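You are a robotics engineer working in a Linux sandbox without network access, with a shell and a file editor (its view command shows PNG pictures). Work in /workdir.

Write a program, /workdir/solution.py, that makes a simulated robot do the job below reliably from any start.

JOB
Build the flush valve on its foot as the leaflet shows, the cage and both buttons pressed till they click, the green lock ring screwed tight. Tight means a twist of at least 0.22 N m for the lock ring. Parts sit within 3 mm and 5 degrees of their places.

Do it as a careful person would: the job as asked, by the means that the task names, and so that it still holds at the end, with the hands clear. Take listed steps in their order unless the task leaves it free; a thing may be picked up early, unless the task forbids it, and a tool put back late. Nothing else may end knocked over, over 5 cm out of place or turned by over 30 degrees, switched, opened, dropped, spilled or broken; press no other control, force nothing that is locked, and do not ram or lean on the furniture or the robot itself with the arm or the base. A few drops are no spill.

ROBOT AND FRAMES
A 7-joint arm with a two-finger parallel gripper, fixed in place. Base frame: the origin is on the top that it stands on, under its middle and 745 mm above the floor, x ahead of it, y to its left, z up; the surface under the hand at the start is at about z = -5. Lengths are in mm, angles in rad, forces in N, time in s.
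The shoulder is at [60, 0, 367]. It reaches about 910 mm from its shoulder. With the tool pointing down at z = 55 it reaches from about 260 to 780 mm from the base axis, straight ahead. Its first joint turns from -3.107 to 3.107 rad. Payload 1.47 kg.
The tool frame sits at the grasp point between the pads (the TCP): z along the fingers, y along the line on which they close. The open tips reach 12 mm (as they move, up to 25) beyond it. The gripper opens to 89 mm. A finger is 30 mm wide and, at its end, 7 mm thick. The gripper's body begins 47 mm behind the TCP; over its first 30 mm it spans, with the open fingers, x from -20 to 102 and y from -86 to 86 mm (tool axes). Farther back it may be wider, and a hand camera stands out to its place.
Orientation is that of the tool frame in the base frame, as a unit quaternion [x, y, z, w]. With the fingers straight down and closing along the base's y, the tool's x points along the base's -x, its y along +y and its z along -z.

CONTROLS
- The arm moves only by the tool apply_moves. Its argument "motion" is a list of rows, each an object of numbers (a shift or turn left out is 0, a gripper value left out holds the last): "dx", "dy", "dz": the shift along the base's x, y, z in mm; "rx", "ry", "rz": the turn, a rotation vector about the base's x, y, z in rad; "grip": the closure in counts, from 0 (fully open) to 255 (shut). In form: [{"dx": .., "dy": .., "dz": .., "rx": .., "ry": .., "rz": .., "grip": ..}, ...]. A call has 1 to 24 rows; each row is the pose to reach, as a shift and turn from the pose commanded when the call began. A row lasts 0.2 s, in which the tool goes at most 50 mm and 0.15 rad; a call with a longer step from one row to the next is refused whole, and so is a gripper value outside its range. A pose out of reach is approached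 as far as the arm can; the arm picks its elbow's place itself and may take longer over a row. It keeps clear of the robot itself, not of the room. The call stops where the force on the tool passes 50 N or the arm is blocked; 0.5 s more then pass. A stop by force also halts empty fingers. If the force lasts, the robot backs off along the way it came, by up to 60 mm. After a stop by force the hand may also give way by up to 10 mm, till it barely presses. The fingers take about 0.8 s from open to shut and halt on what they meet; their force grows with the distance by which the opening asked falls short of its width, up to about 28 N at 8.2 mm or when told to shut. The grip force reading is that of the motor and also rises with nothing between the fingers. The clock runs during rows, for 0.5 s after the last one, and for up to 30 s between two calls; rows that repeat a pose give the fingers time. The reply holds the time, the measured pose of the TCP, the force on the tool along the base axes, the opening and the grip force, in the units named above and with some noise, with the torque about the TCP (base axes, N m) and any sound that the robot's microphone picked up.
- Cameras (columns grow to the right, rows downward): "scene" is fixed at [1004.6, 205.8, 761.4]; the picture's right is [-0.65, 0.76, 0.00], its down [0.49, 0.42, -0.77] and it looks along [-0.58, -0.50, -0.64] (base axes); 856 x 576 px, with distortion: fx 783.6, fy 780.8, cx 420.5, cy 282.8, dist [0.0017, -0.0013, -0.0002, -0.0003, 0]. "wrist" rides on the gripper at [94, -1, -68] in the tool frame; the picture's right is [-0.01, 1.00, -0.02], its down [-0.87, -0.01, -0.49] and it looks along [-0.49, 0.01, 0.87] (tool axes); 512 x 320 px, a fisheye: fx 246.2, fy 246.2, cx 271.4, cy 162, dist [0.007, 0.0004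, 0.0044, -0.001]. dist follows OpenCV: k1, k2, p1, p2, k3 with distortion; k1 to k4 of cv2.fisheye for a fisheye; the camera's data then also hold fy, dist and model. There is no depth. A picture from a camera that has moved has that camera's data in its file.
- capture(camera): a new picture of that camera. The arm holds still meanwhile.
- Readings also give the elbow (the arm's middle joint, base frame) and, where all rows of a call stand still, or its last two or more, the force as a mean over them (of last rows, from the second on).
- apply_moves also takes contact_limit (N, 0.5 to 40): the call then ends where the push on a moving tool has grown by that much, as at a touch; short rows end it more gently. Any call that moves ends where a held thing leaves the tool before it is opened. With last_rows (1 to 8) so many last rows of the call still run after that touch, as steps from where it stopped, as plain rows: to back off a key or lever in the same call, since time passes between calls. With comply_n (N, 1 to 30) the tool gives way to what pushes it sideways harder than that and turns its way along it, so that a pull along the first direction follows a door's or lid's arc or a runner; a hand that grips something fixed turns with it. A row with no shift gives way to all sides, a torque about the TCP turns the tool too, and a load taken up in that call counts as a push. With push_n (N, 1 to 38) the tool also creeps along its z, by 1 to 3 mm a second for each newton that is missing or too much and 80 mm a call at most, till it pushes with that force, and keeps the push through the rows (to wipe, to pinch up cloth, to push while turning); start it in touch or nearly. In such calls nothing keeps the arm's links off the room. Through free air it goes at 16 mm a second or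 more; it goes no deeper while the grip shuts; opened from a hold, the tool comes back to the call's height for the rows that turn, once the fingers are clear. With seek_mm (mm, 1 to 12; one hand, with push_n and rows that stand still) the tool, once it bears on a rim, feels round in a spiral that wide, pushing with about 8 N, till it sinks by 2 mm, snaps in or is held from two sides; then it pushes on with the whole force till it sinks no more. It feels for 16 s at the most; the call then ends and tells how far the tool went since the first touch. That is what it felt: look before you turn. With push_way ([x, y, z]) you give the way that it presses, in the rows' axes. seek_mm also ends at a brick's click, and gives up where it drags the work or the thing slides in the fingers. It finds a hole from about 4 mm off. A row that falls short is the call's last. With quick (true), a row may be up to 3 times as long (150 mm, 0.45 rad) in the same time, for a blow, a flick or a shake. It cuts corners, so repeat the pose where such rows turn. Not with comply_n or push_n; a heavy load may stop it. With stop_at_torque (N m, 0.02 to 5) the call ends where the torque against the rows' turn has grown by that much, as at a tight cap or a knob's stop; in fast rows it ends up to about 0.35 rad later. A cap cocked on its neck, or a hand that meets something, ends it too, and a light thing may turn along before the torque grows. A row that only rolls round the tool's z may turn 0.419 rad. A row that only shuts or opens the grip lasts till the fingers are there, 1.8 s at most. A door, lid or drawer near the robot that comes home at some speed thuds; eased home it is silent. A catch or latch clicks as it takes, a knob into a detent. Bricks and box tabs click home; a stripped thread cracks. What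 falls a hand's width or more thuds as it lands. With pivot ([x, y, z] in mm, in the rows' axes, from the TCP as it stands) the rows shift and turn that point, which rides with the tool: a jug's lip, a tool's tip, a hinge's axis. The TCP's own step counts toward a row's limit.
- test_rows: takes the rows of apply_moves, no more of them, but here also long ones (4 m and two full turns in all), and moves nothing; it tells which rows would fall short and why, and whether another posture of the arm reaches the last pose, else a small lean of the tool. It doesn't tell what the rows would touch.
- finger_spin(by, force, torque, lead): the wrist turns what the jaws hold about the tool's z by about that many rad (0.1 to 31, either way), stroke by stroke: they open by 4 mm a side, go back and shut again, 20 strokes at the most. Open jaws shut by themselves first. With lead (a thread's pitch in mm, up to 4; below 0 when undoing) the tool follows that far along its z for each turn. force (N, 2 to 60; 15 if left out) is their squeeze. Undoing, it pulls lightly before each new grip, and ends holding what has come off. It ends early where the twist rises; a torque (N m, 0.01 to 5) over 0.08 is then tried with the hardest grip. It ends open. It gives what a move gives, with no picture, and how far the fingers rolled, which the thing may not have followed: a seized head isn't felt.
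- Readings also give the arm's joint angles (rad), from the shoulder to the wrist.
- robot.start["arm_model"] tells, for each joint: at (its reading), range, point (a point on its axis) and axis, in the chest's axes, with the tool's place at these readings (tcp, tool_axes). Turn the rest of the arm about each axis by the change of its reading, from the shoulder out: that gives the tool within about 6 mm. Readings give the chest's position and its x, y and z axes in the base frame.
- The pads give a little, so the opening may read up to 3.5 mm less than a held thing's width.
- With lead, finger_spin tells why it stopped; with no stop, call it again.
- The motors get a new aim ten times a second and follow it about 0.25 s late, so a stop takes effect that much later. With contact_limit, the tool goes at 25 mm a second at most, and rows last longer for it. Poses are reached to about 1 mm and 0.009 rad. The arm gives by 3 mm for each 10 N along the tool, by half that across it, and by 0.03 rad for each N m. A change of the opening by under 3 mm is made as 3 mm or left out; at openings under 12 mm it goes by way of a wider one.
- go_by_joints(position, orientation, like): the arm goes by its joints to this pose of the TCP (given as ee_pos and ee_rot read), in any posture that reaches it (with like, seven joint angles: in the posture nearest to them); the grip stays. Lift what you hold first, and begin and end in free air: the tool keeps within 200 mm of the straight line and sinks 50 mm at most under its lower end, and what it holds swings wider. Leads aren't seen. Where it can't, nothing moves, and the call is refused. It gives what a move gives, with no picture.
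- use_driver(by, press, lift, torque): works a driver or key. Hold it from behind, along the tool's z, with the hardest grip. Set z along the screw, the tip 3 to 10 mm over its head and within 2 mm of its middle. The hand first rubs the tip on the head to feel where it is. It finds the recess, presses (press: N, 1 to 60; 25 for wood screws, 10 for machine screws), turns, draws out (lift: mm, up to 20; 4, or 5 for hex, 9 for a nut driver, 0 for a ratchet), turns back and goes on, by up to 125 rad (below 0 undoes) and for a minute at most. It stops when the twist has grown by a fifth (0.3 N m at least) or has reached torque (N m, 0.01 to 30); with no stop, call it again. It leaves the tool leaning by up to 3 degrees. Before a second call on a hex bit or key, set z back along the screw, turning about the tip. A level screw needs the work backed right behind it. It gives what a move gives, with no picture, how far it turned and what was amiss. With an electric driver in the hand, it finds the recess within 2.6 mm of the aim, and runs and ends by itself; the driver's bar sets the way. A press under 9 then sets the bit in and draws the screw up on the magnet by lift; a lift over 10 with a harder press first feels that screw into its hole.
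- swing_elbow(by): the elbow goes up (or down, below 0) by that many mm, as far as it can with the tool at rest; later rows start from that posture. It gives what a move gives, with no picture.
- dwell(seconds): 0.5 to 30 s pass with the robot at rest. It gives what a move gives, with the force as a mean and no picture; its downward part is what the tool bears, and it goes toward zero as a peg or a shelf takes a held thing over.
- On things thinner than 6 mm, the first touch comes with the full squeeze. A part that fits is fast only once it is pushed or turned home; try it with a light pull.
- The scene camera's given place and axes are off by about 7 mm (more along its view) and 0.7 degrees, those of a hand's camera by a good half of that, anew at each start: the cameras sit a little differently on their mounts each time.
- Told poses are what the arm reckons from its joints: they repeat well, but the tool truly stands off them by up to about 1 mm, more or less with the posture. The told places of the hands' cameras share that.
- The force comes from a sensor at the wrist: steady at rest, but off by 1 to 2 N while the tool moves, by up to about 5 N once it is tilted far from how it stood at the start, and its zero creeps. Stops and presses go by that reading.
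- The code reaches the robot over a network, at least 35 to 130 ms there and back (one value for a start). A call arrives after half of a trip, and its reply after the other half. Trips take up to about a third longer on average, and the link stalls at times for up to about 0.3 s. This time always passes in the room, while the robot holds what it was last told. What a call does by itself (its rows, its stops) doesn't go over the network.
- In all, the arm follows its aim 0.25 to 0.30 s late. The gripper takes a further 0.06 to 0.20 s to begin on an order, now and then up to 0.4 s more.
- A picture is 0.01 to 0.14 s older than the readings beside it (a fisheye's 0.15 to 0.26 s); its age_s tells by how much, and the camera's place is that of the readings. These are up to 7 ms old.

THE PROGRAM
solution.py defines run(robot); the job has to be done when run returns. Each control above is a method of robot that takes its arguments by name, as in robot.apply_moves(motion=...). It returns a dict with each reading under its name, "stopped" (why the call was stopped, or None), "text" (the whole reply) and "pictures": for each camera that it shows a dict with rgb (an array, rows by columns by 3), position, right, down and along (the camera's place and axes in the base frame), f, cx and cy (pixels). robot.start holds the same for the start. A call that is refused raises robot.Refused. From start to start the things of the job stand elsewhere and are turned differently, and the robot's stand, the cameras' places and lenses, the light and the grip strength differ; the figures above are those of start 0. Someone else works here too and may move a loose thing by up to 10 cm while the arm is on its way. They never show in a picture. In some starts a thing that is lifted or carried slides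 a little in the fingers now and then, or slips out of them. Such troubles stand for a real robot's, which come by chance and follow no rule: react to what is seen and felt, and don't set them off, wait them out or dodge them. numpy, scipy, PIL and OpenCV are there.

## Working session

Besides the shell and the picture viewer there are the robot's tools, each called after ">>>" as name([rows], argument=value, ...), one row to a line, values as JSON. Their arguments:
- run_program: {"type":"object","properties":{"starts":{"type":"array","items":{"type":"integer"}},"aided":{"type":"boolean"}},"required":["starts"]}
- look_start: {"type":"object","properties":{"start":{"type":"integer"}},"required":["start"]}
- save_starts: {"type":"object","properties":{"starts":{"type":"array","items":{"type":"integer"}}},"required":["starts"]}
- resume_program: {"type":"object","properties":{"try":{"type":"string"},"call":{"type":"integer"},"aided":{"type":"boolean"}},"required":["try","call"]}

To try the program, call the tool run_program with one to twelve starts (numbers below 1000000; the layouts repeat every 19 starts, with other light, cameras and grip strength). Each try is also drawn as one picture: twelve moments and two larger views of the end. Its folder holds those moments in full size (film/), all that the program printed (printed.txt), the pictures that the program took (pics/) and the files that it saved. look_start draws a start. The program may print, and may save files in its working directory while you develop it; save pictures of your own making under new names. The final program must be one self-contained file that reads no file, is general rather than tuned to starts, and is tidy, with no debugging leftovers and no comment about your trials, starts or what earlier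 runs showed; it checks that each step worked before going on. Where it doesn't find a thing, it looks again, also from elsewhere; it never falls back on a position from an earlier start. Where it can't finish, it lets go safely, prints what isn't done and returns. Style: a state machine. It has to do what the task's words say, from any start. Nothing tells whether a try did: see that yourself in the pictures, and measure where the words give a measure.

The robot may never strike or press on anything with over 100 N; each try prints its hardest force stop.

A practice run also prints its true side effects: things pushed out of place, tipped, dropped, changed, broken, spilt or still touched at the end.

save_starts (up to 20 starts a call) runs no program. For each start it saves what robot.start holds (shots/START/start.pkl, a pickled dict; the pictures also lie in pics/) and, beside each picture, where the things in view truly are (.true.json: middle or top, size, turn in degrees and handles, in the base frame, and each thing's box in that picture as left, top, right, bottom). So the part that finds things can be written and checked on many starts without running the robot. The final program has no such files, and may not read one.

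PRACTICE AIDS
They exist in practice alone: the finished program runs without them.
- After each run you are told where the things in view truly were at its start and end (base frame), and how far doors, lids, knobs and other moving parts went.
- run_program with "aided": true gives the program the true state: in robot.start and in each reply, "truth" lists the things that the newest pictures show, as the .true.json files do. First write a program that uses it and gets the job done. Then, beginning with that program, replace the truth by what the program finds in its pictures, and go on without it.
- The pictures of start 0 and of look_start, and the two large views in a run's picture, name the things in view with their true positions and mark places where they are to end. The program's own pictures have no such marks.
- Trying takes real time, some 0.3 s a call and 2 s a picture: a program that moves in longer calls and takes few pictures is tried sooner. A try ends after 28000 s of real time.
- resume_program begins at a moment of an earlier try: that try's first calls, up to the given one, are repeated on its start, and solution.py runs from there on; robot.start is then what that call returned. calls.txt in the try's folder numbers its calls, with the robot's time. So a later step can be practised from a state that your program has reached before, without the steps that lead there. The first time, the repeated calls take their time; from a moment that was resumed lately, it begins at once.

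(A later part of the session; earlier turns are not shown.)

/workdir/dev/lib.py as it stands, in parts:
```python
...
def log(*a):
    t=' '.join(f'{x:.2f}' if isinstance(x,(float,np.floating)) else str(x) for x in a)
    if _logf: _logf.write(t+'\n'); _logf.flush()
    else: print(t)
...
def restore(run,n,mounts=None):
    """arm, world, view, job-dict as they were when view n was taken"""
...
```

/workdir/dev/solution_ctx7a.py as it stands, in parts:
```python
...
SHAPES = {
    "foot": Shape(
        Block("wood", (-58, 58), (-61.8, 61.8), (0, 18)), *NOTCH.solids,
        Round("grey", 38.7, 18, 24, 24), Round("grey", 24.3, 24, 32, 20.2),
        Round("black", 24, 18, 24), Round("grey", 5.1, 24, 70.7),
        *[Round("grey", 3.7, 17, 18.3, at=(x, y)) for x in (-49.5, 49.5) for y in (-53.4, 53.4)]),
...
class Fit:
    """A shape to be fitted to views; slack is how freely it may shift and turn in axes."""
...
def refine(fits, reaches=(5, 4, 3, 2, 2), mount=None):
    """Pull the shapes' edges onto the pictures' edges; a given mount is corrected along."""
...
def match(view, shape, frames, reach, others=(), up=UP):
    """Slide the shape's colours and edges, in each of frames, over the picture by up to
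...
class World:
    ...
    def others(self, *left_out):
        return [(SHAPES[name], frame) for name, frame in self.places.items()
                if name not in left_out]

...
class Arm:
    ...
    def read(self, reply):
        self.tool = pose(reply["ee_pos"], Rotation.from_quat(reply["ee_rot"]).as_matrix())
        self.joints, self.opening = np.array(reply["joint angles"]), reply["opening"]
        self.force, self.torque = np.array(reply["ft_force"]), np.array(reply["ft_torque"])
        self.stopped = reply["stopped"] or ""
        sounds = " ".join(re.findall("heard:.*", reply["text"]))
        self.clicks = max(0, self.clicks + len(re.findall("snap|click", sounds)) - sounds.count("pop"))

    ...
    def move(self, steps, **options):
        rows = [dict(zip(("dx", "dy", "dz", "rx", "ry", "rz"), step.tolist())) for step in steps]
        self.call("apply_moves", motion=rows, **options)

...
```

>>> run_program(starts=[210,211,212,213,214,215,216,217,218,1003,2010,3021])

```text
start 210: the program ran to its end; ended at 738 s after 331 calls; force stops 0; side effects: none; picture: runs/059_start210/film.png
truly, at the start (base frame, mm): valve seal middle [401.0, -38.0, 4.0], turned 75.0 degrees; overflow tube middle [555.0, -154.0, 49.0], turned -22.0 degrees; float middle [370.0, -133.0, 10.0], turned 1.0 degrees; button bracket middle [37.0, -362.0, 6.0], turned 149.0 degrees; valve cage middle [241.0, -338.0, 24.0], turned 39.0 degrees; lock ring middle [171.0, -256.0, 8.0], turned -94.0 degrees; full flush button middle [420.0, -272.0, 4.0], turned -15.0 degrees; half flush button middle [622.0, -329.0, 2.0], turned 112.0 degrees; leaflet middle [392.0, -496.0, 129.0], turned -174.0 degrees
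truly, at the end (base frame, mm): overflow tube middle [300.0, -235.0, 84.0], turned -18.0 degrees; button bracket middle [298.0, -223.0, 110.0], turned -175.0 degrees; valve cage middle [299.0, -232.0, 74.0], turned -175.0 degrees; lock ring middle [299.0, -235.0, 121.0], turned -47.0 degrees; full flush button middle [307.0, -191.0, 136.0], turned 39.0 degrees; half flush button middle [284.0, -193.0, 136.0], turned 54.0 degrees; leaflet middle [392.0, -496.0, 129.0], turned -174.0 degrees; button stand middle [540.0, -268.0, 9.0], turned -136.0 degrees
pick: the float has moved
carry: the part slipped out of the fingers
recover: the part slipped out of the fingers
carry: the part slipped out of the fingers
The flush valve is built.

start 211: the program ran to its end; ended at 612 s after 285 calls; force stops 0; side effects: none; picture: runs/059_start211/film.png
truly, at the start (base frame, mm): valve seal middle [333.0, -439.0, 7.0], turned 80.0 degrees; overflow tube middle [518.0, -461.0, 52.0], turned 71.0 degrees; float middle [486.0, -292.0, 14.0], turned 59.0 degrees; button bracket middle [192.0, -216.0, 10.0], turned -164.0 degrees; valve cage middle [10.0, -336.0, 26.0], turned 166.0 degrees; lock ring middle [289.0, -236.0, 12.0], turned 114.0 degrees; full flush button middle [648.0, -183.0, 8.0], turned 75.0 degrees; half flush button middle [429.0, -438.0, 6.0], turned -22.0 degrees
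truly, at the end (base frame, mm): valve seal middle [342.0, -338.0, 39.0], turned -178.0 degrees; overflow tube middle [342.0, -339.0, 87.0], turned 68.0 degrees; button bracket middle [343.0, -327.0, 114.0], turned 177.0 degrees; valve cage middle [342.0, -336.0, 78.0], turned 177.0 degrees; lock ring middle [342.0, -339.0, 125.0], turned 96.0 degrees; full flush button middle [356.0, -296.0, 140.0], turned 1.0 degrees; half flush button middle [333.0, -295.0, 140.0], turned 67.0 degrees
carry: the part slipped out of the fingers
pick: the part slipped out of the fingers
The flush valve is built.

start 212: the program ran to its end; ended at 572 s after 257 calls; force stops 0; side effects: none; picture: runs/059_start212/film.png
truly, at the start (base frame, mm): valve seal middle [506.0, 504.0, 5.0], turned 145.0 degrees; overflow tube middle [110.0, 311.0, 50.0], turned 65.0 degrees; float middle [294.0, 387.0, 11.0], turned -148.0 degrees; button bracket middle [408.0, 329.0, 7.0], turned -134.0 degrees; valve cage middle [213.0, 108.0, 24.0], turned 8.0 degrees; lock ring middle [403.0, 154.0, 9.0], turned 51.0 degrees; full flush button middle [66.0, 447.0, 5.0], turned 35.0 degrees; half flush button middle [189.0, 414.0, 4.0], turned -74.0 degrees; button stand middle [311.0, 604.0, 10.0], turned -37.0 degrees
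truly, at the end (base frame, mm): overflow tube middle [276.0, 254.0, 85.0], turned 66.0 degrees; button bracket middle [263.0, 254.0, 111.0], turned -90.0 degrees; valve cage middle [273.0, 254.0, 75.0], turned -89.0 degrees; lock ring middle [276.0, 254.0, 122.0], turned 40.0 degrees; full flush button middle [232.0, 265.0, 138.0], turned 116.0 degrees; half flush button middle [232.0, 242.0, 138.0], turned 106.0 degrees; leaflet middle [570.0, 221.0, 130.0], turned -92.0 degrees
pick: the valve seal has moved
carry: the part slipped out of the fingers
The flush valve is built.

start 213: the program ran to its end; ended at 551 s after 251 calls; force stops 0; side effects: none; picture: runs/059_start213/film.png
truly, at the start (base frame, mm): valve seal middle [727.0, -209.0, -2.0], turned -178.0 degrees; overflow tube middle [664.0, -336.0, 43.0], turned -27.0 degrees; float middle [275.0, -365.0, 4.0], turned -122.0 degrees; button bracket middle [498.0, -195.0, 0.0], turned -122.0 degrees; valve cage middle [312.0, -197.0, 17.0], turned 145.0 degrees; lock ring middle [599.0, -194.0, 2.0], turned 54.0 degrees; full flush button middle [624.0, -252.0, -2.0], turned 100.0 degrees; half flush button middle [404.0, -326.0, -4.0], turned 138.0 degrees
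truly, at the end (base frame, mm): valve seal middle [510.0, -321.0, 30.0], turned -173.0 degrees; overflow tube middle [510.0, -321.0, 78.0], turned -22.0 degrees; button bracket middle [509.0, -309.0, 104.0], turned -177.0 degrees; valve cage middle [510.0, -318.0, 68.0], turned -177.0 degrees; lock ring middle [510.0, -321.0, 115.0], turned 46.0 degrees; full flush button middle [519.0, -277.0, 131.0], turned -152.0 degrees; half flush button middle [496.0, -278.0, 131.0], turned 74.0 degrees
pick: the part slipped out of the fingers
The flush valve is built.

start 214: the program ran to its end; ended at 604 s after 274 calls; force stops 0; side effects: none; picture: runs/059_start214/film.png
truly, at the start (base frame, mm): valve seal middle [260.0, 292.0, -2.0], turned -15.0 degrees; overflow tube middle [533.0, 463.0, 43.0], turned 109.0 degrees; float middle [497.0, 169.0, 5.0], turned 81.0 degrees; button bracket middle [451.0, -12.0, 1.0], turned 143.0 degrees; valve cage middle [314.0, -82.0, 17.0], turned 39.0 degrees; lock ring middle [182.0, 75.0, 3.0], turned -90.0 degrees; full flush button middle [691.0, 170.0, -1.0], turned -116.0 degrees; half flush button middle [425.0, 152.0, -3.0], turned 53.0 degrees; leaflet middle [595.0, -89.0, 123.0], turned -126.0 degrees; button stand middle [576.0, 311.0, 4.0], turned -159.0 degrees
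truly, at the end (base frame, mm): valve seal middle [379.0, 78.0, 30.0], turned -10.0 degrees; overflow tube middle [380.0, 78.0, 78.0], turned 116.0 degrees; button bracket middle [370.0, 86.0, 105.0], turned -130.0 degrees; valve cage middle [377.0, 80.0, 69.0], turned -130.0 degrees; lock ring middle [379.0, 78.0, 116.0], turned -90.0 degrees; full flush button middle [353.0, 115.0, 131.0], turned 90.0 degrees; half flush button middle [338.0, 98.0, 131.0], turned -14.0 degrees; leaflet middle [595.0, -89.0, 123.0], turned -126.0 degrees
The flush valve is built.

start 215: the program ran to its end; ended at 712 s after 344 calls; force stops 0; side effects: none; picture: runs/059_start215/film.png
truly, at the start (base frame, mm): valve seal middle [539.0, -203.0, 4.0], turned 139.0 degrees; overflow tube middle [484.0, -282.0, 49.0], turned 95.0 degrees; float middle [312.0, -58.0, 10.0], turned 154.0 degrees; button bracket middle [177.0, -139.0, 6.0], turned 172.0 degrees; valve cage middle [204.0, -272.0, 25.0], turned -33.0 degrees; lock ring middle [409.0, -293.0, 8.0], turned -5.0 degrees; full flush button middle [336.0, -187.0, 4.0], turned 48.0 degrees; half flush button middle [457.0, -163.0, 3.0], turned 64.0 degrees
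truly, at the end (base frame, mm): overflow tube middle [313.0, -257.0, 84.0], turned 88.0 degrees; button bracket middle [313.0, -245.0, 111.0], turned 176.0 degrees; valve cage middle [312.0, -254.0, 75.0], turned 176.0 degrees; lock ring middle [312.0, -257.0, 122.0], turned -81.0 degrees; full flush button middle [327.0, -214.0, 137.0], turned 54.0 degrees; half flush button middle [304.0, -213.0, 137.0], turned 69.0 degrees; leaflet middle [232.0, -475.0, 129.0], turned 169.0 degrees
pick: the full flush button has moved
pick: the full flush button has moved
pick: the full flush button has moved
pick: the part slipped out of the fingers
pick: the part slipped out of the fingers
The flush valve is built.

start 216: the program ran to its end; ended at 662 s after 305 calls; force stops 0; side effects: none; picture: runs/059_start216/film.png
truly, at the start (base frame, mm): valve seal middle [545.0, 228.0, 1.0], turned -79.0 degrees; overflow tube middle [692.0, 106.0, 46.0], turned 36.0 degrees; float middle [616.0, 293.0, 8.0], turned 37.0 degrees; button bracket middle [468.0, -50.0, 4.0], turned -146.0 degrees; valve cage middle [425.0, 145.0, 20.0], turned 137.0 degrees; lock ring middle [268.0, -53.0, 6.0], turned -108.0 degrees; full flush button middle [599.0, 128.0, 2.0], turned 161.0 degrees; half flush button middle [735.0, 275.0, 0.0], turned -27.0 degrees
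truly, at the end (base frame, mm): valve seal middle [530.0, 58.0, 33.0], turned -77.0 degrees; overflow tube middle [529.0, 58.0, 81.0], turned 38.0 degrees; button bracket middle [521.0, 67.0, 108.0], turned -133.0 degrees; valve cage middle [527.0, 60.0, 72.0], turned -133.0 degrees; lock ring middle [530.0, 58.0, 119.0], turned -112.0 degrees; full flush button middle [506.0, 97.0, 134.0], turned 50.0 degrees; half flush button middle [490.0, 80.0, 134.0], turned -161.0 degrees
carry: the part slipped out of the fingers
carry: the part slipped out of the fingers
The flush valve is built.

start 217: the program ran to its end; ended at 711 s after 324 calls; force stops 0; side effects: none; picture: runs/059_start217/film.png
truly, at the start (base frame, mm): valve seal middle [516.0, 27.0, 6.0], turned -167.0 degrees; overflow tube middle [637.0, -538.0, 51.0], turned -109.0 degrees; float middle [694.0, -196.0, 13.0], turned -1.0 degrees; button bracket middle [341.0, -120.0, 9.0], turned 52.0 degrees; valve cage middle [692.0, -321.0, 25.0], turned 23.0 degrees; lock ring middle [797.0, -142.0, 11.0], turned 125.0 degrees; full flush button middle [497.0, -293.0, 7.0], turned 176.0 degrees; half flush button middle [786.0, -359.0, 5.0], turned -161.0 degrees; leaflet middle [367.0, -407.0, 131.0], turned 143.0 degrees
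truly, at the end (base frame, mm): valve seal middle [546.0, -236.0, 38.0], turned -162.0 degrees; overflow tube middle [546.0, -236.0, 86.0], turned -105.0 degrees; button bracket middle [554.0, -227.0, 113.0], turned 141.0 degrees; valve cage middle [548.0, -234.0, 77.0], turned 140.0 degrees; lock ring middle [546.0, -236.0, 124.0], turned 98.0 degrees; full flush button middle [582.0, -210.0, 139.0], turned 152.0 degrees; half flush button middle [565.0, -195.0, 139.0], turned 69.0 degrees; leaflet middle [367.0, -407.0, 131.0], turned 143.0 degrees
approach: the arm fell short
pick: the full flush button has moved
pick: the full flush button has moved
The flush valve is built.

start 218: the program ran to its end; ended at 567 s after 239 calls; force stops 0; side effects: none; picture: runs/059_start218/film.png
truly, at the start (base frame, mm): valve seal middle [507.0, -27.0, 6.0], turned 31.0 degrees; overflow tube middle [639.0, -178.0, 51.0], turned 28.0 degrees; float middle [458.0, -227.0, 12.0], turned -174.0 degrees; button bracket middle [315.0, -70.0, 8.0], turned -52.0 degrees; valve cage middle [216.0, -312.0, 25.0], turned -46.0 degrees; lock ring middle [47.0, -324.0, 10.0], turned 128.0 degrees; full flush button middle [445.0, -97.0, 6.0], turned 45.0 degrees; half flush button middle [602.0, -11.0, 5.0], turned 162.0 degrees; leaflet middle [313.0, -498.0, 131.0], turned -178.0 degrees; button stand middle [609.0, -278.0, 11.0], turned -129.0 degrees
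truly, at the end (base frame, mm): valve seal middle [344.0, -213.0, 38.0], turned 31.0 degrees; overflow tube middle [344.0, -213.0, 86.0], turned 29.0 degrees; button bracket middle [343.0, -201.0, 113.0], turned 179.0 degrees; valve cage middle [343.0, -210.0, 77.0], turned -180.0 degrees; lock ring middle [343.0, -213.0, 124.0], turned 121.0 degrees; full flush button middle [355.0, -169.0, 139.0], turned 3.0 degrees; half flush button middle [332.0, -169.0, 139.0], turned 18.0 degrees; leaflet middle [313.0, -498.0, 131.0], turned -178.0 degrees
The flush valve is built.

start 1003: the program ran to its end; ended at 538 s after 248 calls; force stops 0; side effects: none; picture: runs/059_start1003/film.png
truly, at the start (base frame, mm): valve seal middle [729.0, -462.0, 4.0], turned -116.0 degrees; overflow tube middle [658.0, -215.0, 49.0], turned 34.0 degrees; float middle [598.0, -229.0, 10.0], turned 161.0 degrees; button bracket middle [477.0, -108.0, 6.0], turned 171.0 degrees; valve cage middle [163.0, -265.0, 23.0], turned 176.0 degrees; lock ring middle [22.0, -281.0, 8.0], turned -6.0 degrees; full flush button middle [644.0, -425.0, 4.0], turned -31.0 degrees; half flush button middle [716.0, -382.0, 2.0], turned 86.0 degrees; leaflet middle [333.0, -549.0, 129.0], turned 175.0 degrees
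truly, at the end (base frame, mm): valve seal middle [377.0, -278.0, 36.0], turned -113.0 degrees; overflow tube middle [377.0, -278.0, 84.0], turned 37.0 degrees; button bracket middle [376.0, -266.0, 110.0], turned -178.0 degrees; valve cage middle [377.0, -275.0, 74.0], turned -177.0 degrees; lock ring middle [377.0, -278.0, 121.0], turned 46.0 degrees; full flush button middle [387.0, -234.0, 136.0], turned 12.0 degrees; half flush button middle [364.0, -235.0, 136.0], turned -60.0 degrees; leaflet middle [333.0, -549.0, 129.0], turned 175.0 degrees
The flush valve is built.

start 2010: the program ran to its end; ended at 602 s after 269 calls; force stops 0; side effects: none; picture: runs/059_start2010/film.png
truly, at the start (base frame, mm): valve seal middle [729.0, -462.0, 6.0], turned -116.0 degrees; overflow tube middle [658.0, -215.0, 51.0], turned 34.0 degrees; float middle [598.0, -229.0, 13.0], turned 161.0 degrees; button bracket middle [477.0, -108.0, 9.0], turned 171.0 degrees; valve cage middle [163.0, -265.0, 25.0], turned 176.0 degrees; lock ring middle [22.0, -281.0, 11.0], turned -6.0 degrees; full flush button middle [644.0, -425.0, 7.0], turned -31.0 degrees; half flush button middle [716.0, -382.0, 5.0], turned 86.0 degrees
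truly, at the end (base frame, mm): valve seal middle [377.0, -278.0, 39.0], turned -110.0 degrees; overflow tube middle [377.0, -278.0, 87.0], turned 40.0 degrees; button bracket middle [376.0, -265.0, 113.0], turned -177.0 degrees; valve cage middle [377.0, -275.0, 77.0], turned -177.0 degrees; lock ring middle [377.0, -278.0, 124.0], turned 46.0 degrees; full flush button middle [386.0, -233.0, 139.0], turned 13.0 degrees; half flush button middle [363.0, -235.0, 139.0], turned -60.0 degrees; leaflet middle [333.0, -549.0, 131.0], turned 175.0 degrees
The flush valve is built.

start 3021: the program ran to its end; ended at 681 s after 301 calls; force stops 0; side effects: none; picture: runs/059_start3021/film.png
truly, at the start (base frame, mm): valve seal middle [470.0, -300.0, 6.0], turned -91.0 degrees; overflow tube middle [632.0, -485.0, 51.0], turned -149.0 degrees; float middle [476.0, -178.0, 12.0], turned -116.0 degrees; button bracket middle [340.0, -104.0, 8.0], turned -23.0 degrees; valve cage middle [206.0, -423.0, 25.0], turned -98.0 degrees; lock ring middle [217.0, -298.0, 10.0], turned 122.0 degrees; full flush button middle [747.0, -337.0, 6.0], turned -124.0 degrees; half flush button middle [291.0, -217.0, 4.0], turned 147.0 degrees; leaflet middle [307.0, -573.0, 131.0], turned -180.0 degrees
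truly, at the end (base frame, mm): valve seal middle [348.0, -304.0, 38.0], turned -96.0 degrees; overflow tube middle [348.0, -304.0, 86.0], turned -155.0 degrees; button bracket middle [349.0, -292.0, 112.0], turned 175.0 degrees; valve cage middle [348.0, -301.0, 76.0], turned 175.0 degrees; lock ring middle [348.0, -304.0, 123.0], turned 107.0 degrees; full flush button middle [363.0, -262.0, 139.0], turned -22.0 degrees; half flush button middle [340.0, -260.0, 139.0], turned 57.0 degrees; leaflet middle [306.0, -574.0, 131.0], turned 180.0 degrees
carry: the part slipped out of the fingers
pick: the part slipped out of the fingers
The flush valve is built.
```

View /workdir/runs/059_start3021/film.png

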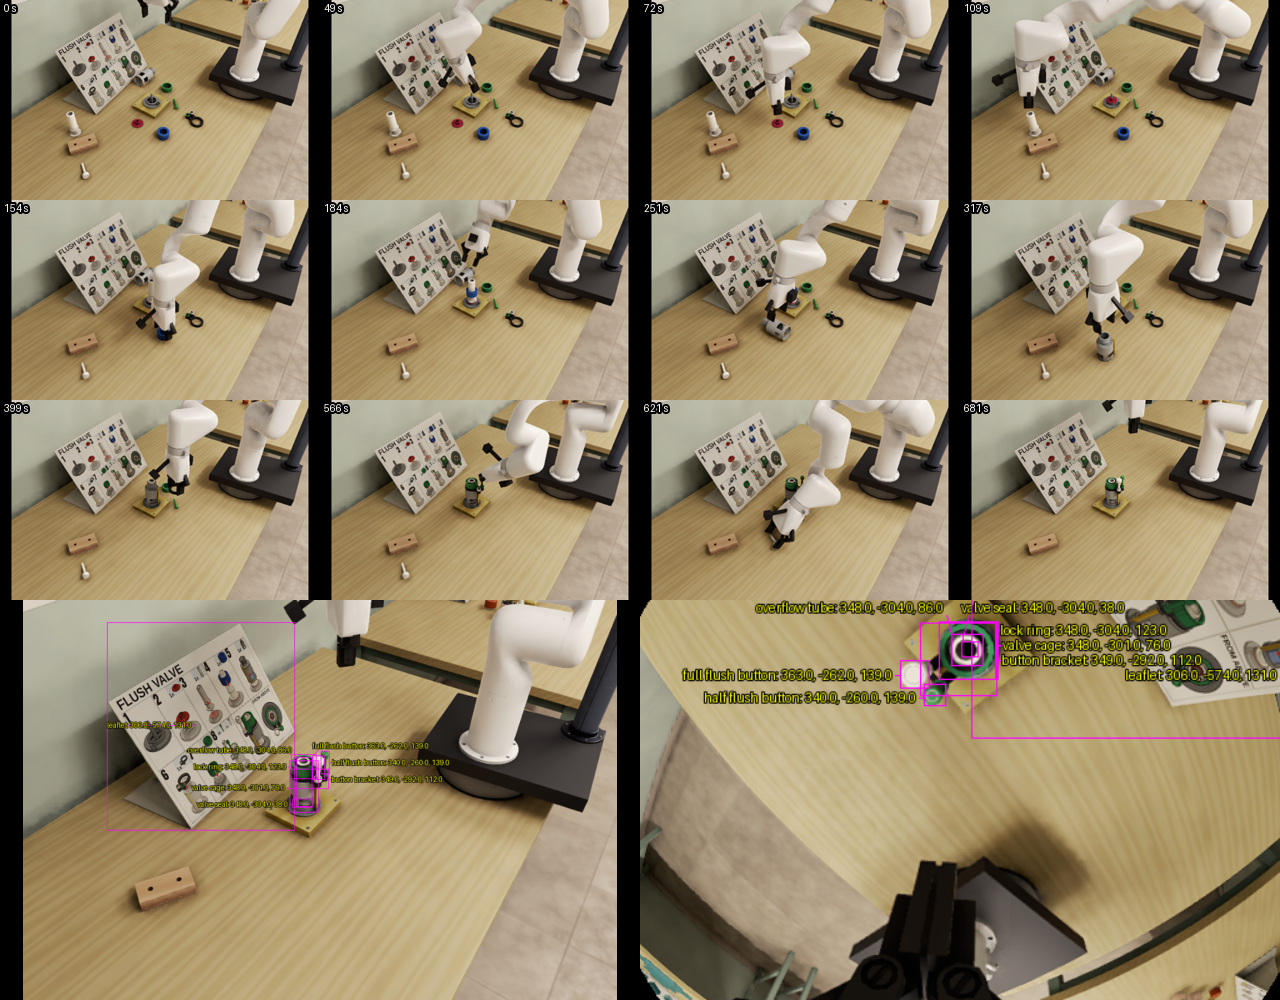

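View /workdir/runs/059_start215/film.png

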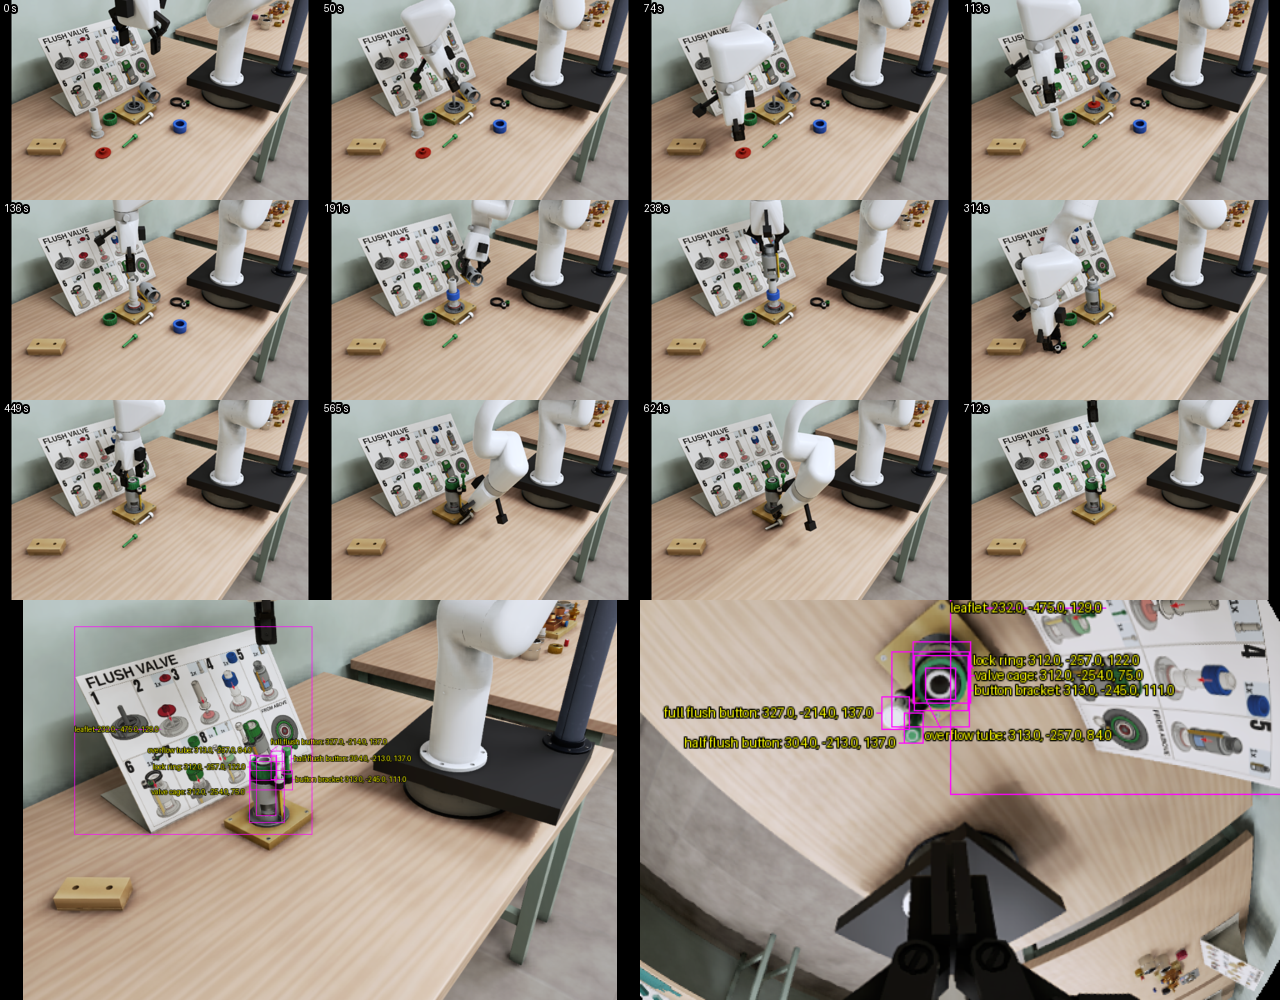

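```bash
cd /workdir; ls runs/059_start3021/pics | head -100 | tr '\n' ' '; cat dev/sol_dev.py; cat dev/harness.py; cat dev/lib.py | head -120; cat sm lg
```

```text
000_scene.json 000_scene.png 000_wrist.json 000_wrist.png 001_scene.json 001_scene.png 007_wrist.json 007_wrist.png 009_wrist.json 009_wrist.png 012_wrist.json 012_wrist.png 016_wrist.json 016_wrist.png 018_wrist.json 018_wrist.png 021_wrist.json 021_wrist.png 023_wrist.json 023_wrist.png 030_scene.json 030_scene.png 033_wrist.json 033_wrist.png 040_wrist.json 040_wrist.png 045_wrist.json 045_wrist.png 055_wrist.json 055_wrist.png 056_scene.json 056_scene.png 060_wrist.json 060_wrist.png 066_wrist.json 066_wrist.png 071_wrist.json 071_wrist.png 077_wrist.json 077_wrist.png 078_scene.json 078_scene.png 082_wrist.json 082_wrist.png 088_wrist.json 088_wrist.png 092_wrist.json 092_wrist.png 100_wrist.json 100_wrist.png 101_scene.json 101_scene.png 106_wrist.json 106_wrist.png 112_wrist.json 112_wrist.png 120_wrist.json 120_wrist.png 121_scene.json 121_scene.png 124_wrist.json 124_wrist.png 130_wrist.json 130_wrist.png 135_wrist.json 135_wrist.png 140_wrist.json 140_wrist.png 141_scene.json 141_scene.png 145_wrist.json 145_wrist.png 151_wrist.json 151_wrist.png 157_wrist.json 157_wrist.png 162_wrist.json 162_wrist.png 163_scene.json 163_scene.png 167_wrist.json 167_wrist.png 173_wrist.json 173_wrist.png 177_wrist.json 177_wrist.png 190_wrist.json 190_wrist.png 191_scene.json 191_scene.png 194_wrist.json 194_wrist.png 199_wrist.json 199_wrist.png 205_wrist.json 205_wrist.png 206_scene.json 206_scene.png 209_wrist.json 209_wrist.png import sys; sys.path.insert(0,'/workdir/dev')
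from harness import run
"""dev harness: logging, saved views, snapshots for resume"""
import lib,pickle,os,re,time,traceback
from lib import *
class Tap:
    def __init__(s,r): s.r=r; s.start=r.start; s.Refused=r.Refused; s.n=0; s.truth={}
    def __getattr__(s,k):
        if k.startswith('__'): raise AttributeError(k)
        def f(**kw):
            r=getattr(s.r,k)(**kw); s.n+=1
            for t in r.get('truth') or []: s.truth[t['name']]=t
            if k not in('capture',):
                extra=[l for l in r['text'].split('\n') if not re.match(r'(clock|ee_pos|ee_rot|ft_force|ft_torque|opening|gripper_force|joint angles|elbow|chest|joints allow)',l)]
                extra=' / '.join(extra).replace("the force on the tool changed by as much as was asked; the commanded pose now lies on the row's line, as far along as the tool got",'TOUCH')
                a={x:y for x,y in kw.items() if x not in('motion','position','orientation','like','push_way')}
                if 'motion' in kw: a['n']=len(kw['motion']); a.update({x:y for x,y in kw['motion'][-1].items() if x=='grip'})
                lib.log('   #',s.n,k[:5],a,r.get('clock'),r.get('ee_pos'),'F',r.get('ft_force'),'o',r.get('opening'),extra)
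            return r
        return f
def run(robot,resume=None,hook=None):
    lib._logf=open('log.txt','w'); tap=Tap(robot); job=Job(tap); olog=lib.log; os.makedirs('snap',exist_ok=True); os.makedirs('views',exist_ok=True)
    def state(): return dict(job={k:(tuple(v) if k=='grasp' and v else v) for k,v in vars(job).items() if k not in('arm','world','planner','carry')},world={k:v for k,v in vars(job.world).items() if k!='overview'},mounts={k:m.error for k,m in job.arm.mounts.items()},failures=job.planner.failures,arm={k:v for k,v in vars(job.arm).items() if k not in('robot','kinematics','mounts')})
    def lg(*a):
        if a[0]=='==':
            pickle.dump(dict(state(),state=a[1]),open(f'snap/{tap.n}.pkl','wb')); a=(*a[:-1],'call',tap.n,'cpu',round(time.process_time()))
        olog(*a)
    lib.log=lg
    oinit=View.__init__; cnt=[0]
    def vinit(s,picture,mount,hiders=()):
        oinit(s,picture,mount,hiders); pickle.dump(dict(state(),pic=picture,truth=dict(tap.truth)),open(f'views/{tap.n}.pkl','wb')); olog('   view',tap.n,'wrist' if s.fisheye else 'scene')
        if job.grip is not None and job.part in tap.truth:
            t=tap.truth[job.part]; T=job.arm.tool@job.grip; olog('truth in hand',(t['centre']-apply(T,SHAPES[job.part].middle)).round(1),'tilt',t['tilt'],round(np.degrees(np.arccos(T[2,2].clip(-1,1)))))
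    View.__init__=vinit
    st=None
    if resume:
        d=pickle.load(open(resume,'rb')); d['job'].pop('find_foot',0); vars(job).update(d['job']); vars(job.world).update(d['world']); job.planner.failures=d['failures']
        if job.grasp: job.grasp=Grasp(*job.grasp)
        for k,e in d['mounts'].items(): job.arm.mounts[k].error=e
        tap.n=int(os.path.basename(resume)[:-4]); job.world.overview=job.arm.view('scene'); st=getattr(job,d['state'])
    try:
        if hook: hook(job,st)
        elif st: job.first=st; job.run()
        else: job.run()
    except Exception as e: olog(traceback.format_exc()); print("CRASH",repr(e)[:150])
    finally: pickle.dump(state(),open('end.pkl','wb'))
def start_for_resume(robot,i):
    """robot.start after a resume may lack the arm model or readings"""
    s=dict(robot.dwell(seconds=.5)); s['arm_model']=pickle.load(open(f'/workdir/shots/{i%19}/start.pkl','rb'))['arm_model']; robot.start=s
import glob,pickle,json,sys,time
for _f in sorted(glob.glob('/workdir/src/*.py')): exec(compile(open(_f).read(),_f,'exec'))
np.set_printoptions(precision=2,suppress=True,linewidth=170)
def virt(v,c,half,n):
    F=v.frame; c=np.asarray(c,float)
    z=unit(c-F[:3,3]); x=unit(F[:3,0]-z*(z@F[:3,0])); y=np.cross(z,x)
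    if v.fisheye and y[2]>0: x,y=-x,-y
    g=(np.arange(n)+.5-n/2)*2*half/n
    uv=v.project(c+g[None,:,None]*x+g[:,None,None]*y).astype(np.float32)
    im=cv2.remap(v.rgb[:,:,::-1].astype(np.uint8),uv[...,0],uv[...,1],cv2.INTER_CUBIC)
    d=norm(c-F[:3,3])
    def f(Q):
        Q=Q-F[:3,3]; return np.stack([Q@x,Q@y],-1)*(d/(Q@z))[...,None]*n/2/half+n/2-.5
    return im,f
def overlay(v,shape,T,n=400,half=None,others=(),c=None,col=(255,0,255)):
    im,f=virt(v,apply(T,shape.middle) if c is None else c,half or shape.span*1.1,n)
    P,_,g=v.outline(shape,T,others)
    for u in f(apply(T,P[g>0])): cv2.circle(im,(int(u[0]*16),int(u[1]*16)),14,col,-1,cv2.LINE_AA,4)
    return im
def sheet(ims,w,name):
    while len(ims)%w: ims=ims+[ims[0]*0]
    cv2.imwrite(name,np.vstack([np.hstack(ims[i:i+w]) for i in range(0,len(ims),w)]))
def load(i):
    s=pickle.load(open(f'/workdir/shots/{i}/start.pkl','rb'))
    tr={t['name']:t for c in ('scene','wrist') for t in json.load(open(f'/workdir/shots/{i}/pics/000_{c}.true.json'))['things']}
    return s,tr
def draw(im,v,shape,T,col=(255,0,255),sc=1):
    P,_,g=v.outline(shape,T)
    for u in v.project(apply(T,P[g>0])): cv2.circle(im,tuple((((u+.5)*sc-.5)*16).astype(int).tolist()),12,col,-1,cv2.LINE_AA,4)
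def colmap(v):
    c=v.colours; return np.clip(sum(c[k][...,None]*np.array(x) for k,x in dict(red=(0,0,255),blue=(255,0,0),green=(0,200,0),yellow=(0,255,255),black=(120,0,120),grey=(100,100,100),white=(150,150,150)).items()),0,255).astype(np.uint8)

_logf=None
def log(*a):
    t=' '.join(f'{x:.2f}' if isinstance(x,(float,np.floating)) else str(x) for x in a)
    if _logf: _logf.write(t+'\n'); _logf.flush()
    else: print(t)
class _Fake:
    def __init__(s,st): s.start=st
def restore(run,n,mounts=None):
    """arm, world, view, job-dict as they were when view n was taken"""
    run=glob.glob(f'/workdir/runs/{run}')[0]; d=pickle.load(open(f'{run}/views/{n}.pkl','rb'))
    a=Arm(_Fake(load(0)[0])); vars(a).update(d['arm']); w=World(); vars(w).update(d['world'])
    for k,e in d['mounts'].items(): a.mounts[k].error=e
    if mounts: a.mounts=mounts
    c='wrist' if d['pic'].get('model')=='fisheye' else 'scene'
    a.robot.capture=lambda camera:{'pictures':{c:d['pic']}}
    return a,w,a.view(c),d

def views(run): return sorted(int(f.split('/')[-1][:-4]) for f in glob.glob(f'/workdir/runs/{run}/views/*'))
def job_at(run,n):
    """a Job as it was at snapshot n"""
    d=pickle.load(open(f'/workdir/runs/{run}/snap/{n}.pkl','rb')); j=Job(_Fake(load(0)[0])); vars(j).update(d['job']); vars(j.world).update(d['world']); vars(j.arm).update(d['arm']); j.planner.failures=d['failures']
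    if j.grasp: j.grasp=Grasp(*j.grasp)
    for k,e in d['mounts'].items(): j.arm.mounts[k].error=e
    for m in views(run)[::-1]:
        if m<=n:
            v=restore(run,m,j.arm.mounts)[2]
            if not v.fisheye: j.world.overview=v; break
    return j
#!/bin/bash
# sm RUNGLOB : one line per pick
for R in $(ls -d /workdir/runs/$1); do echo "## $(basename $R)"
grep -E '^(TROUBLE|last|truth in|in hand|feel|seek|spin|touch|sockets|down|Trace|== pick|== verify|on seat|grasp)|heard' $R/log.txt | python3 -c "
import sys,re
out=[];g='';ver=0
for l in sys.stdin:
    l=l.strip(); n=[float(x) for x in re.findall(r'-?\d+\.?\d*',l)]
    if l.startswith('grasp'): g=re.sub(r'(valve|flush|button|overflow|lock) ','',l[6:l.index(' cost')]).replace('.40','').replace('.60','').replace('.80','')
    elif l.startswith('== pick'): out.append('\n%d %s:'%(n[0],g))
    elif l.startswith('== verify'): ver=1
    elif l.startswith('last'): out.append('L%.2f'%n[-1])
    elif l.startswith('truth'):
        if max(map(abs,n[:3]))>2 or abs(n[3]-n[4])>2: out.append('TRUE(%.0f %.0f %.0f t%d)'%(*n[:3],n[3]-n[4]))
    elif l.startswith('in hand'): out.append('H%.2f/%.2f'%(n[0],n[4])+(' SLID(%.0f,%.0f)'%(n[5],n[6]) if 'SLID' in l else ''))
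    elif l[:4] in('feel','seek','touc','down'): out.append('%s%.1f'%(l[0],n[-1]))
    elif l.startswith('spin'): out.append('spin%.1f'%n[2]+('T' if 'torque asked' in l else '' if 'None' in l else l[25:]))
    elif l.startswith('on seat'):
        if ver or n[0]>.3: out.append('V%.2f/%.2f/%.1f'%(n[0],n[1],n[4]))
        ver=0
    elif l.startswith('sockets'): out.append('S%.2f/%.1f'%(n[1],n[-1]))
    elif 'heard' in l: out.append(re.search(r'heard: (\w+)',l)[1]+(str(int(n[1])) if 'push_n' in l else ''))
    else: out.append('\n   !'+re.sub(r'\[.*?\] ','',l[8:])[:110])
print(' '.join(out)[1:])
"; done
#!/bin/bash
# lg RUNGLOB [egrep pattern to keep] : condensed log
R=$(ls -d /workdir/runs/$1 | tail -1)
if [ -n "$2" ]; then grep -E "$2" $R/log.txt | cut -c1-${3:-260}; else grep -E -v '^   (view|quarter)|^way|^track|^found|^   # [0-9]+ (apply|go_by) \{(.n.: [0-9]+|.contact_limit.*|)(, .grip.: [0-9]+)?\} .* o [0-9.]+ (mean force: \[[^]]*\]|stopped in row [0-9]+: TOUCH)?$' $R/log.txt | sed 's/; the commanded pose is now the measured one//; s/the tool went since the first touch/went/; s/it sank and bears again, or is held from two sides/SANK/; s/, .push_way.: \[0, 0, -1\]//' | cut -c1-260; fi
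```

```bash
cd /workdir && cat > dev/t_leaf.py <<'EOF'
import cv2,glob,numpy as np
fs=sorted(glob.glob('/workdir/runs/059_start3021/pics/*_scene.png'))
g=lambda f:cv2.cvtColor(cv2.imread(f),cv2.COLOR_BGR2GRAY)
a=g(fs[0]); m=np.zeros_like(a); cv2.fillPoly(m,[np.array([(130,125),(305,40),(375,200),(240,315)])],255)
p=cv2.goodFeaturesToTrack(a,80,.01,6,mask=m)
for f in fs[1:]:
    q,s,e=cv2.calcOpticalFlowPyrLK(a,g(f),p,None,winSize=(11,11),maxLevel=1); ok=(e[:,0]<8)&(s[:,0]>0)
    print(f[-13:],ok.sum(),np.median((q-p)[ok,0],0).round(2))
EOF
./py t_leaf.py; grep -E "^(10[0-9]|11[0-9]|12[0-9]|13[0-9]|14[0-9]) " runs/059_start3021/calls.txt | tr '\n' ';' | sed 's/apply_moves/m/g'; echo; ls runs/059_start215/pics/*.png | tail -32 | xargs -n1 basename | tr '\n' ' '; echo; ls runs/059_start217/pics/*.png | tail -22 | xargs -n1 basename | tr '\n' ' '
```

```text
001_scene.png 80 [-0. -0.]
030_scene.png 59 [-0.  0.]
056_scene.png 58 [-0.  0.]
078_scene.png 54 [-0.  0.]
101_scene.png 56 [-0.  0.]
121_scene.png 8 [-0.68 -0.44]
141_scene.png 8 [-0.42 -0.4 ]
163_scene.png 3 [-0.61 -0.48]
191_scene.png 13 [-0.71 -0.51]
206_scene.png 14 [-0.77 -0.46]
226_scene.png 11 [-0.69 -0.52]
255_scene.png 11 [-0.72 -0.52]
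286_scene.png 11 [-0.75 -0.5 ]
307_scene.png 8 [-0.63 -0.46]
100 221.0 s m;101 221.2 s capture;102 226.7 s m;103 227.5 s m;104 231.3 s m;105 233.1 s m;106 233.2 s capture;107 235.0 s m;108 237.0 s m;109 239.3 s m;110 239.4 s capture;111 242.0 s m;112 245.7 s m;113 246.7 s m;114 248.6 s m;115 248.7 s capture;116 250.7 s capture;117 256.8 s m;118 260.8 s m;119 261.8 s m;120 261.9 s capture;121 265.2 s m;122 266.0 s m;123 269.8 s m;124 271.6 s m;125 271.8 s capture;126 273.5 s m;127 275.6 s m;128 280.3 s m;129 283.6 s m;130 283.6 s capture;131 286.2 s m;132 289.9 s m;133 291.1 s m;134 292.9 s m;135 293.0 s capture;136 298.8 s capture;137 309.7 s m;138 312.9 s m;139 313.9 s m;140 314.0 s capture;141 316.8 s m;142 317.6 s m;143 321.4 s m;144 323.2 s m;145 323.3 s capture;146 325.1 s m;147 327.1 s m;148 330.9 s m;149 331.0 s capture;
261_wrist.png 262_scene.png 265_wrist.png 270_wrist.png 274_wrist.png 275_scene.png 277_wrist.png 280_wrist.png 285_wrist.png 289_wrist.png 290_scene.png 292_wrist.png 295_wrist.png 300_wrist.png 305_wrist.png 306_scene.png 309_wrist.png 313_wrist.png 318_wrist.png 324_wrist.png 325_scene.png 327_wrist.png 330_wrist.png 335_wrist.png 339_wrist.png 344_wrist.png 345_scene.png 347_wrist.png 350_wrist.png 355_wrist.png 360_wrist.png 377_wrist.png 
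262_wrist.png 276_wrist.png 277_scene.png 281_wrist.png 286_wrist.png 290_wrist.png 291_scene.png 294_wrist.png 299_wrist.png 303_wrist.png 304_scene.png 306_wrist.png 309_wrist.png 314_wrist.png 319_wrist.png 325_wrist.png 326_scene.png 328_wrist.png 332_wrist.png 337_wrist.png 342_wrist.png 359_wrist.png 
```

```bash
cd /workdir && cat > dev/t_sheet.py <<'EOF'
import cv2,numpy as np
def im(r,n):
    import glob
    f=glob.glob(f'/workdir/runs/{r}/pics/{n:03d}_*.png')[0]; a=cv2.imread(f)
    if 'scene' in f: a=a[60:380,100:612]
    a=a.copy(); cv2.putText(a,f'{r[9:]}:{n}',(5,20),0,.6,(255,0,255),2); return a
L=[im('059_start3021',n) for n in (101,106,112,120,121,124)]+[im('059_start215',n) for n in (265,270,285)]+[im('059_start217',n) for n in (281,286,299)]
cv2.imwrite('/workdir/v/a.png',np.vstack([np.hstack(L[i:i+3]) for i in range(0,12,3)]))
EOF
./py t_sheet.py
```

```text
(no output)
```

View /workdir/v/a.png

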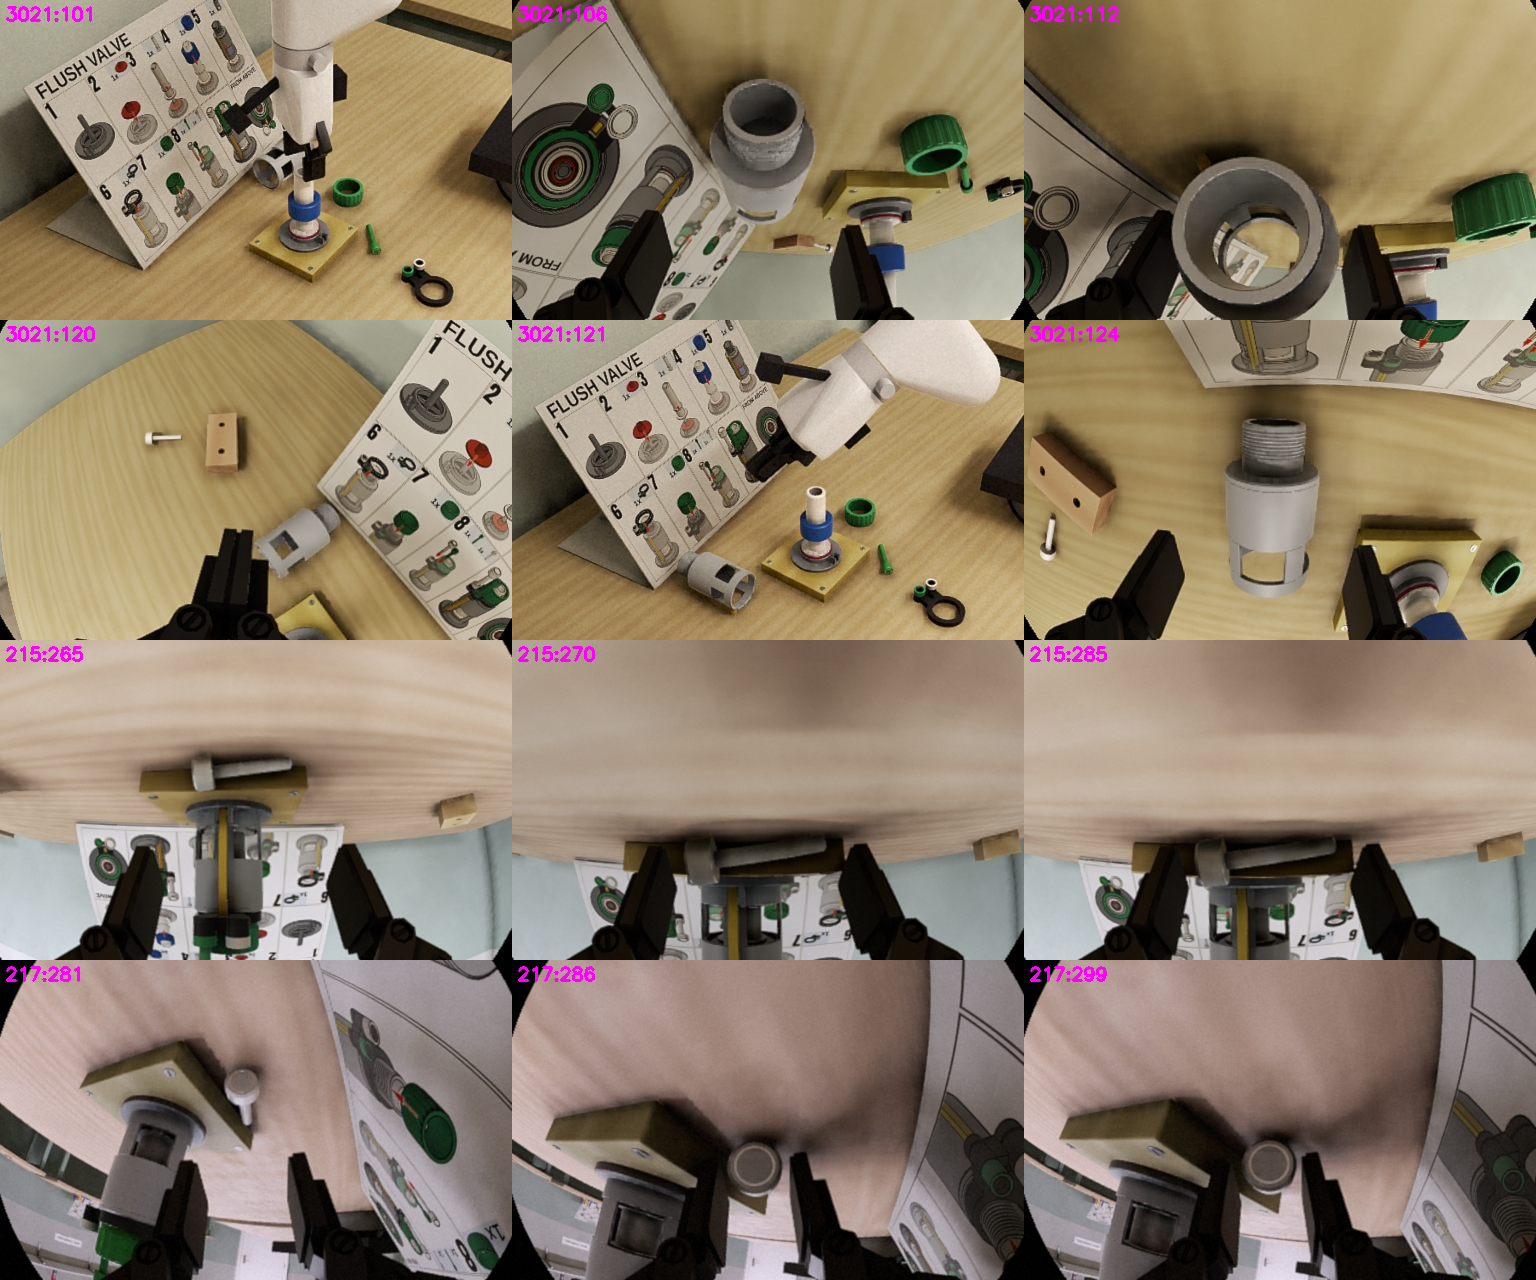

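```bash
cd /workdir && grep -n "has moved" -B4 -A3 src/70_job.py; cat > dev/t_last.py <<'EOF'
import lib,re
from lib import *
lib.log=lambda *a:None
rows=[]
for R in sorted(glob.glob('/workdir/runs/0[2-5]*')):
    try: L=open(R+'/log.txt').read().split('\n')
    except: continue
    run=R.split('/')[-1]
    for i,l in enumerate(L):
        if l.startswith('last') and L[i-1].startswith('   view'):
            n=int(L[i-1].split()[1])
            try:
                a,w,v,d=restore(run,n); name=d['job']['to_do'][0]; T=w.places[name]
            except Exception as e: continue
            lk=match(v,SHAPES[name],[T],3)[0]
            f=Fit(SHAPES[name],T,[v],[1,1,1,0,0,0],others=w.others(name)); refine([f],(4,3,2))
            rows.append((round(lk,2),round(f.support,2),round(norm(f.moved[:3]),1),int(f.seen),name,run,n))
rows.sort()
for r in rows[:45]: print(*r)
print(len(rows),np.percentile([r[1] for r in rows if r[0]>.3],[0,2,10,50]))
EOF
./py t_last.py
```

```text
230-            arm.follow([shifted(arm.tool, 0.7 * UP)])
231-        likeness, _ = match(arm.view("wrist"), SHAPES[self.part], [world.places[self.part]], 3)
232-        log("last look", likeness)  #DBG
233-        if likeness < 0.3 and self.troubles[len(self.to_do)] < 3:
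234:            raise Trouble(f"the {self.part} has moved")
235-        arm.grip(grasp.width - 18 if self.part in SOFT else 0)
236-        del world.places[self.part]
237-        self.check_hold()
0.0 0.0 0.0 82 valve seal 056_start23 31
0.0 0.0 0.0 89 valve seal 049_start43 31
0.0 0.0 0.1 124 valve seal 054_start16 31
0.0 0.01 0.2 139 lock ring 053_start67 187
0.0 0.02 0.2 86 valve seal 025_start3 31
0.0 0.04 0.3 248 button bracket 023_start5 153
0.0 0.05 1.4 123 float 023_start1 68
0.0 0.1 2.6 83 valve seal 046_start18 31
0.12 0.94 1.2 26 valve seal 054_start16 352
0.15 0.78 1.1 36 full flush button 025_start3 297
0.16 0.83 1.0 36 full flush button 053_start117 261
0.19 0.65 1.8 276 valve cage 057_start32 90
0.21 0.14 0.4 252 valve cage 049_start54 296
0.22 0.17 0.8 253 valve cage 049_start54 212
0.23 0.17 1.0 237 valve cage 049_start54 312
0.24 0.2 1.3 235 valve cage 049_start54 228
0.24 0.22 1.2 236 valve cage 049_start54 178
0.24 0.65 0.1 38 full flush button 053_start54 239
0.25 0.19 1.1 240 valve cage 049_start54 262
0.29 0.0 0.0 16 valve seal 048_start13 71
0.31 0.18 1.2 278 valve cage 049_start54 348
0.31 0.7 0.4 36 full flush button 046_start35 259
0.31 0.85 1.0 100 full flush button 055_start9 333
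0.32 0.78 1.3 97 full flush button 053_start44 237
0.33 0.17 0.1 287 valve cage 049_start54 195
0.33 0.17 1.1 293 valve cage 049_start54 161
0.33 0.19 1.1 291 valve cage 049_start54 279
0.34 0.17 0.2 290 valve cage 049_start54 329
0.36 0.73 1.4 97 full flush button 025_start6 235
0.37 0.19 1.0 250 valve cage 049_start54 145
0.38 0.22 0.6 250 valve cage 049_start54 245
0.38 0.22 1.0 109 valve seal 054_start16 155
0.4 0.59 2.0 105 button bracket 023_start5 189
0.4 0.68 0.8 271 valve cage 053_start54 92
0.4 0.71 1.8 212 overflow tube 029_start32 52
0.41 0.58 1.4 97 full flush button 025_start6 249
0.41 0.67 1.8 263 valve cage 023_start1 121
0.41 0.79 1.2 204 overflow tube 049_start43 65
0.42 0.69 0.8 235 valve cage 049_start30 105
0.43 0.3 1.1 192 button bracket 056_start23 207
0.43 0.66 2.5 101 full flush button 024_start6 314
0.43 0.7 0.6 216 valve cage 025_start11 96
0.43 0.73 0.7 203 overflow tube 046_start18 103
0.45 0.14 1.3 100 valve seal 054_start16 278
0.45 0.72 0.5 221 valve cage 053_start30 89
520 [0.14 0.32 0.68 0.83]
```

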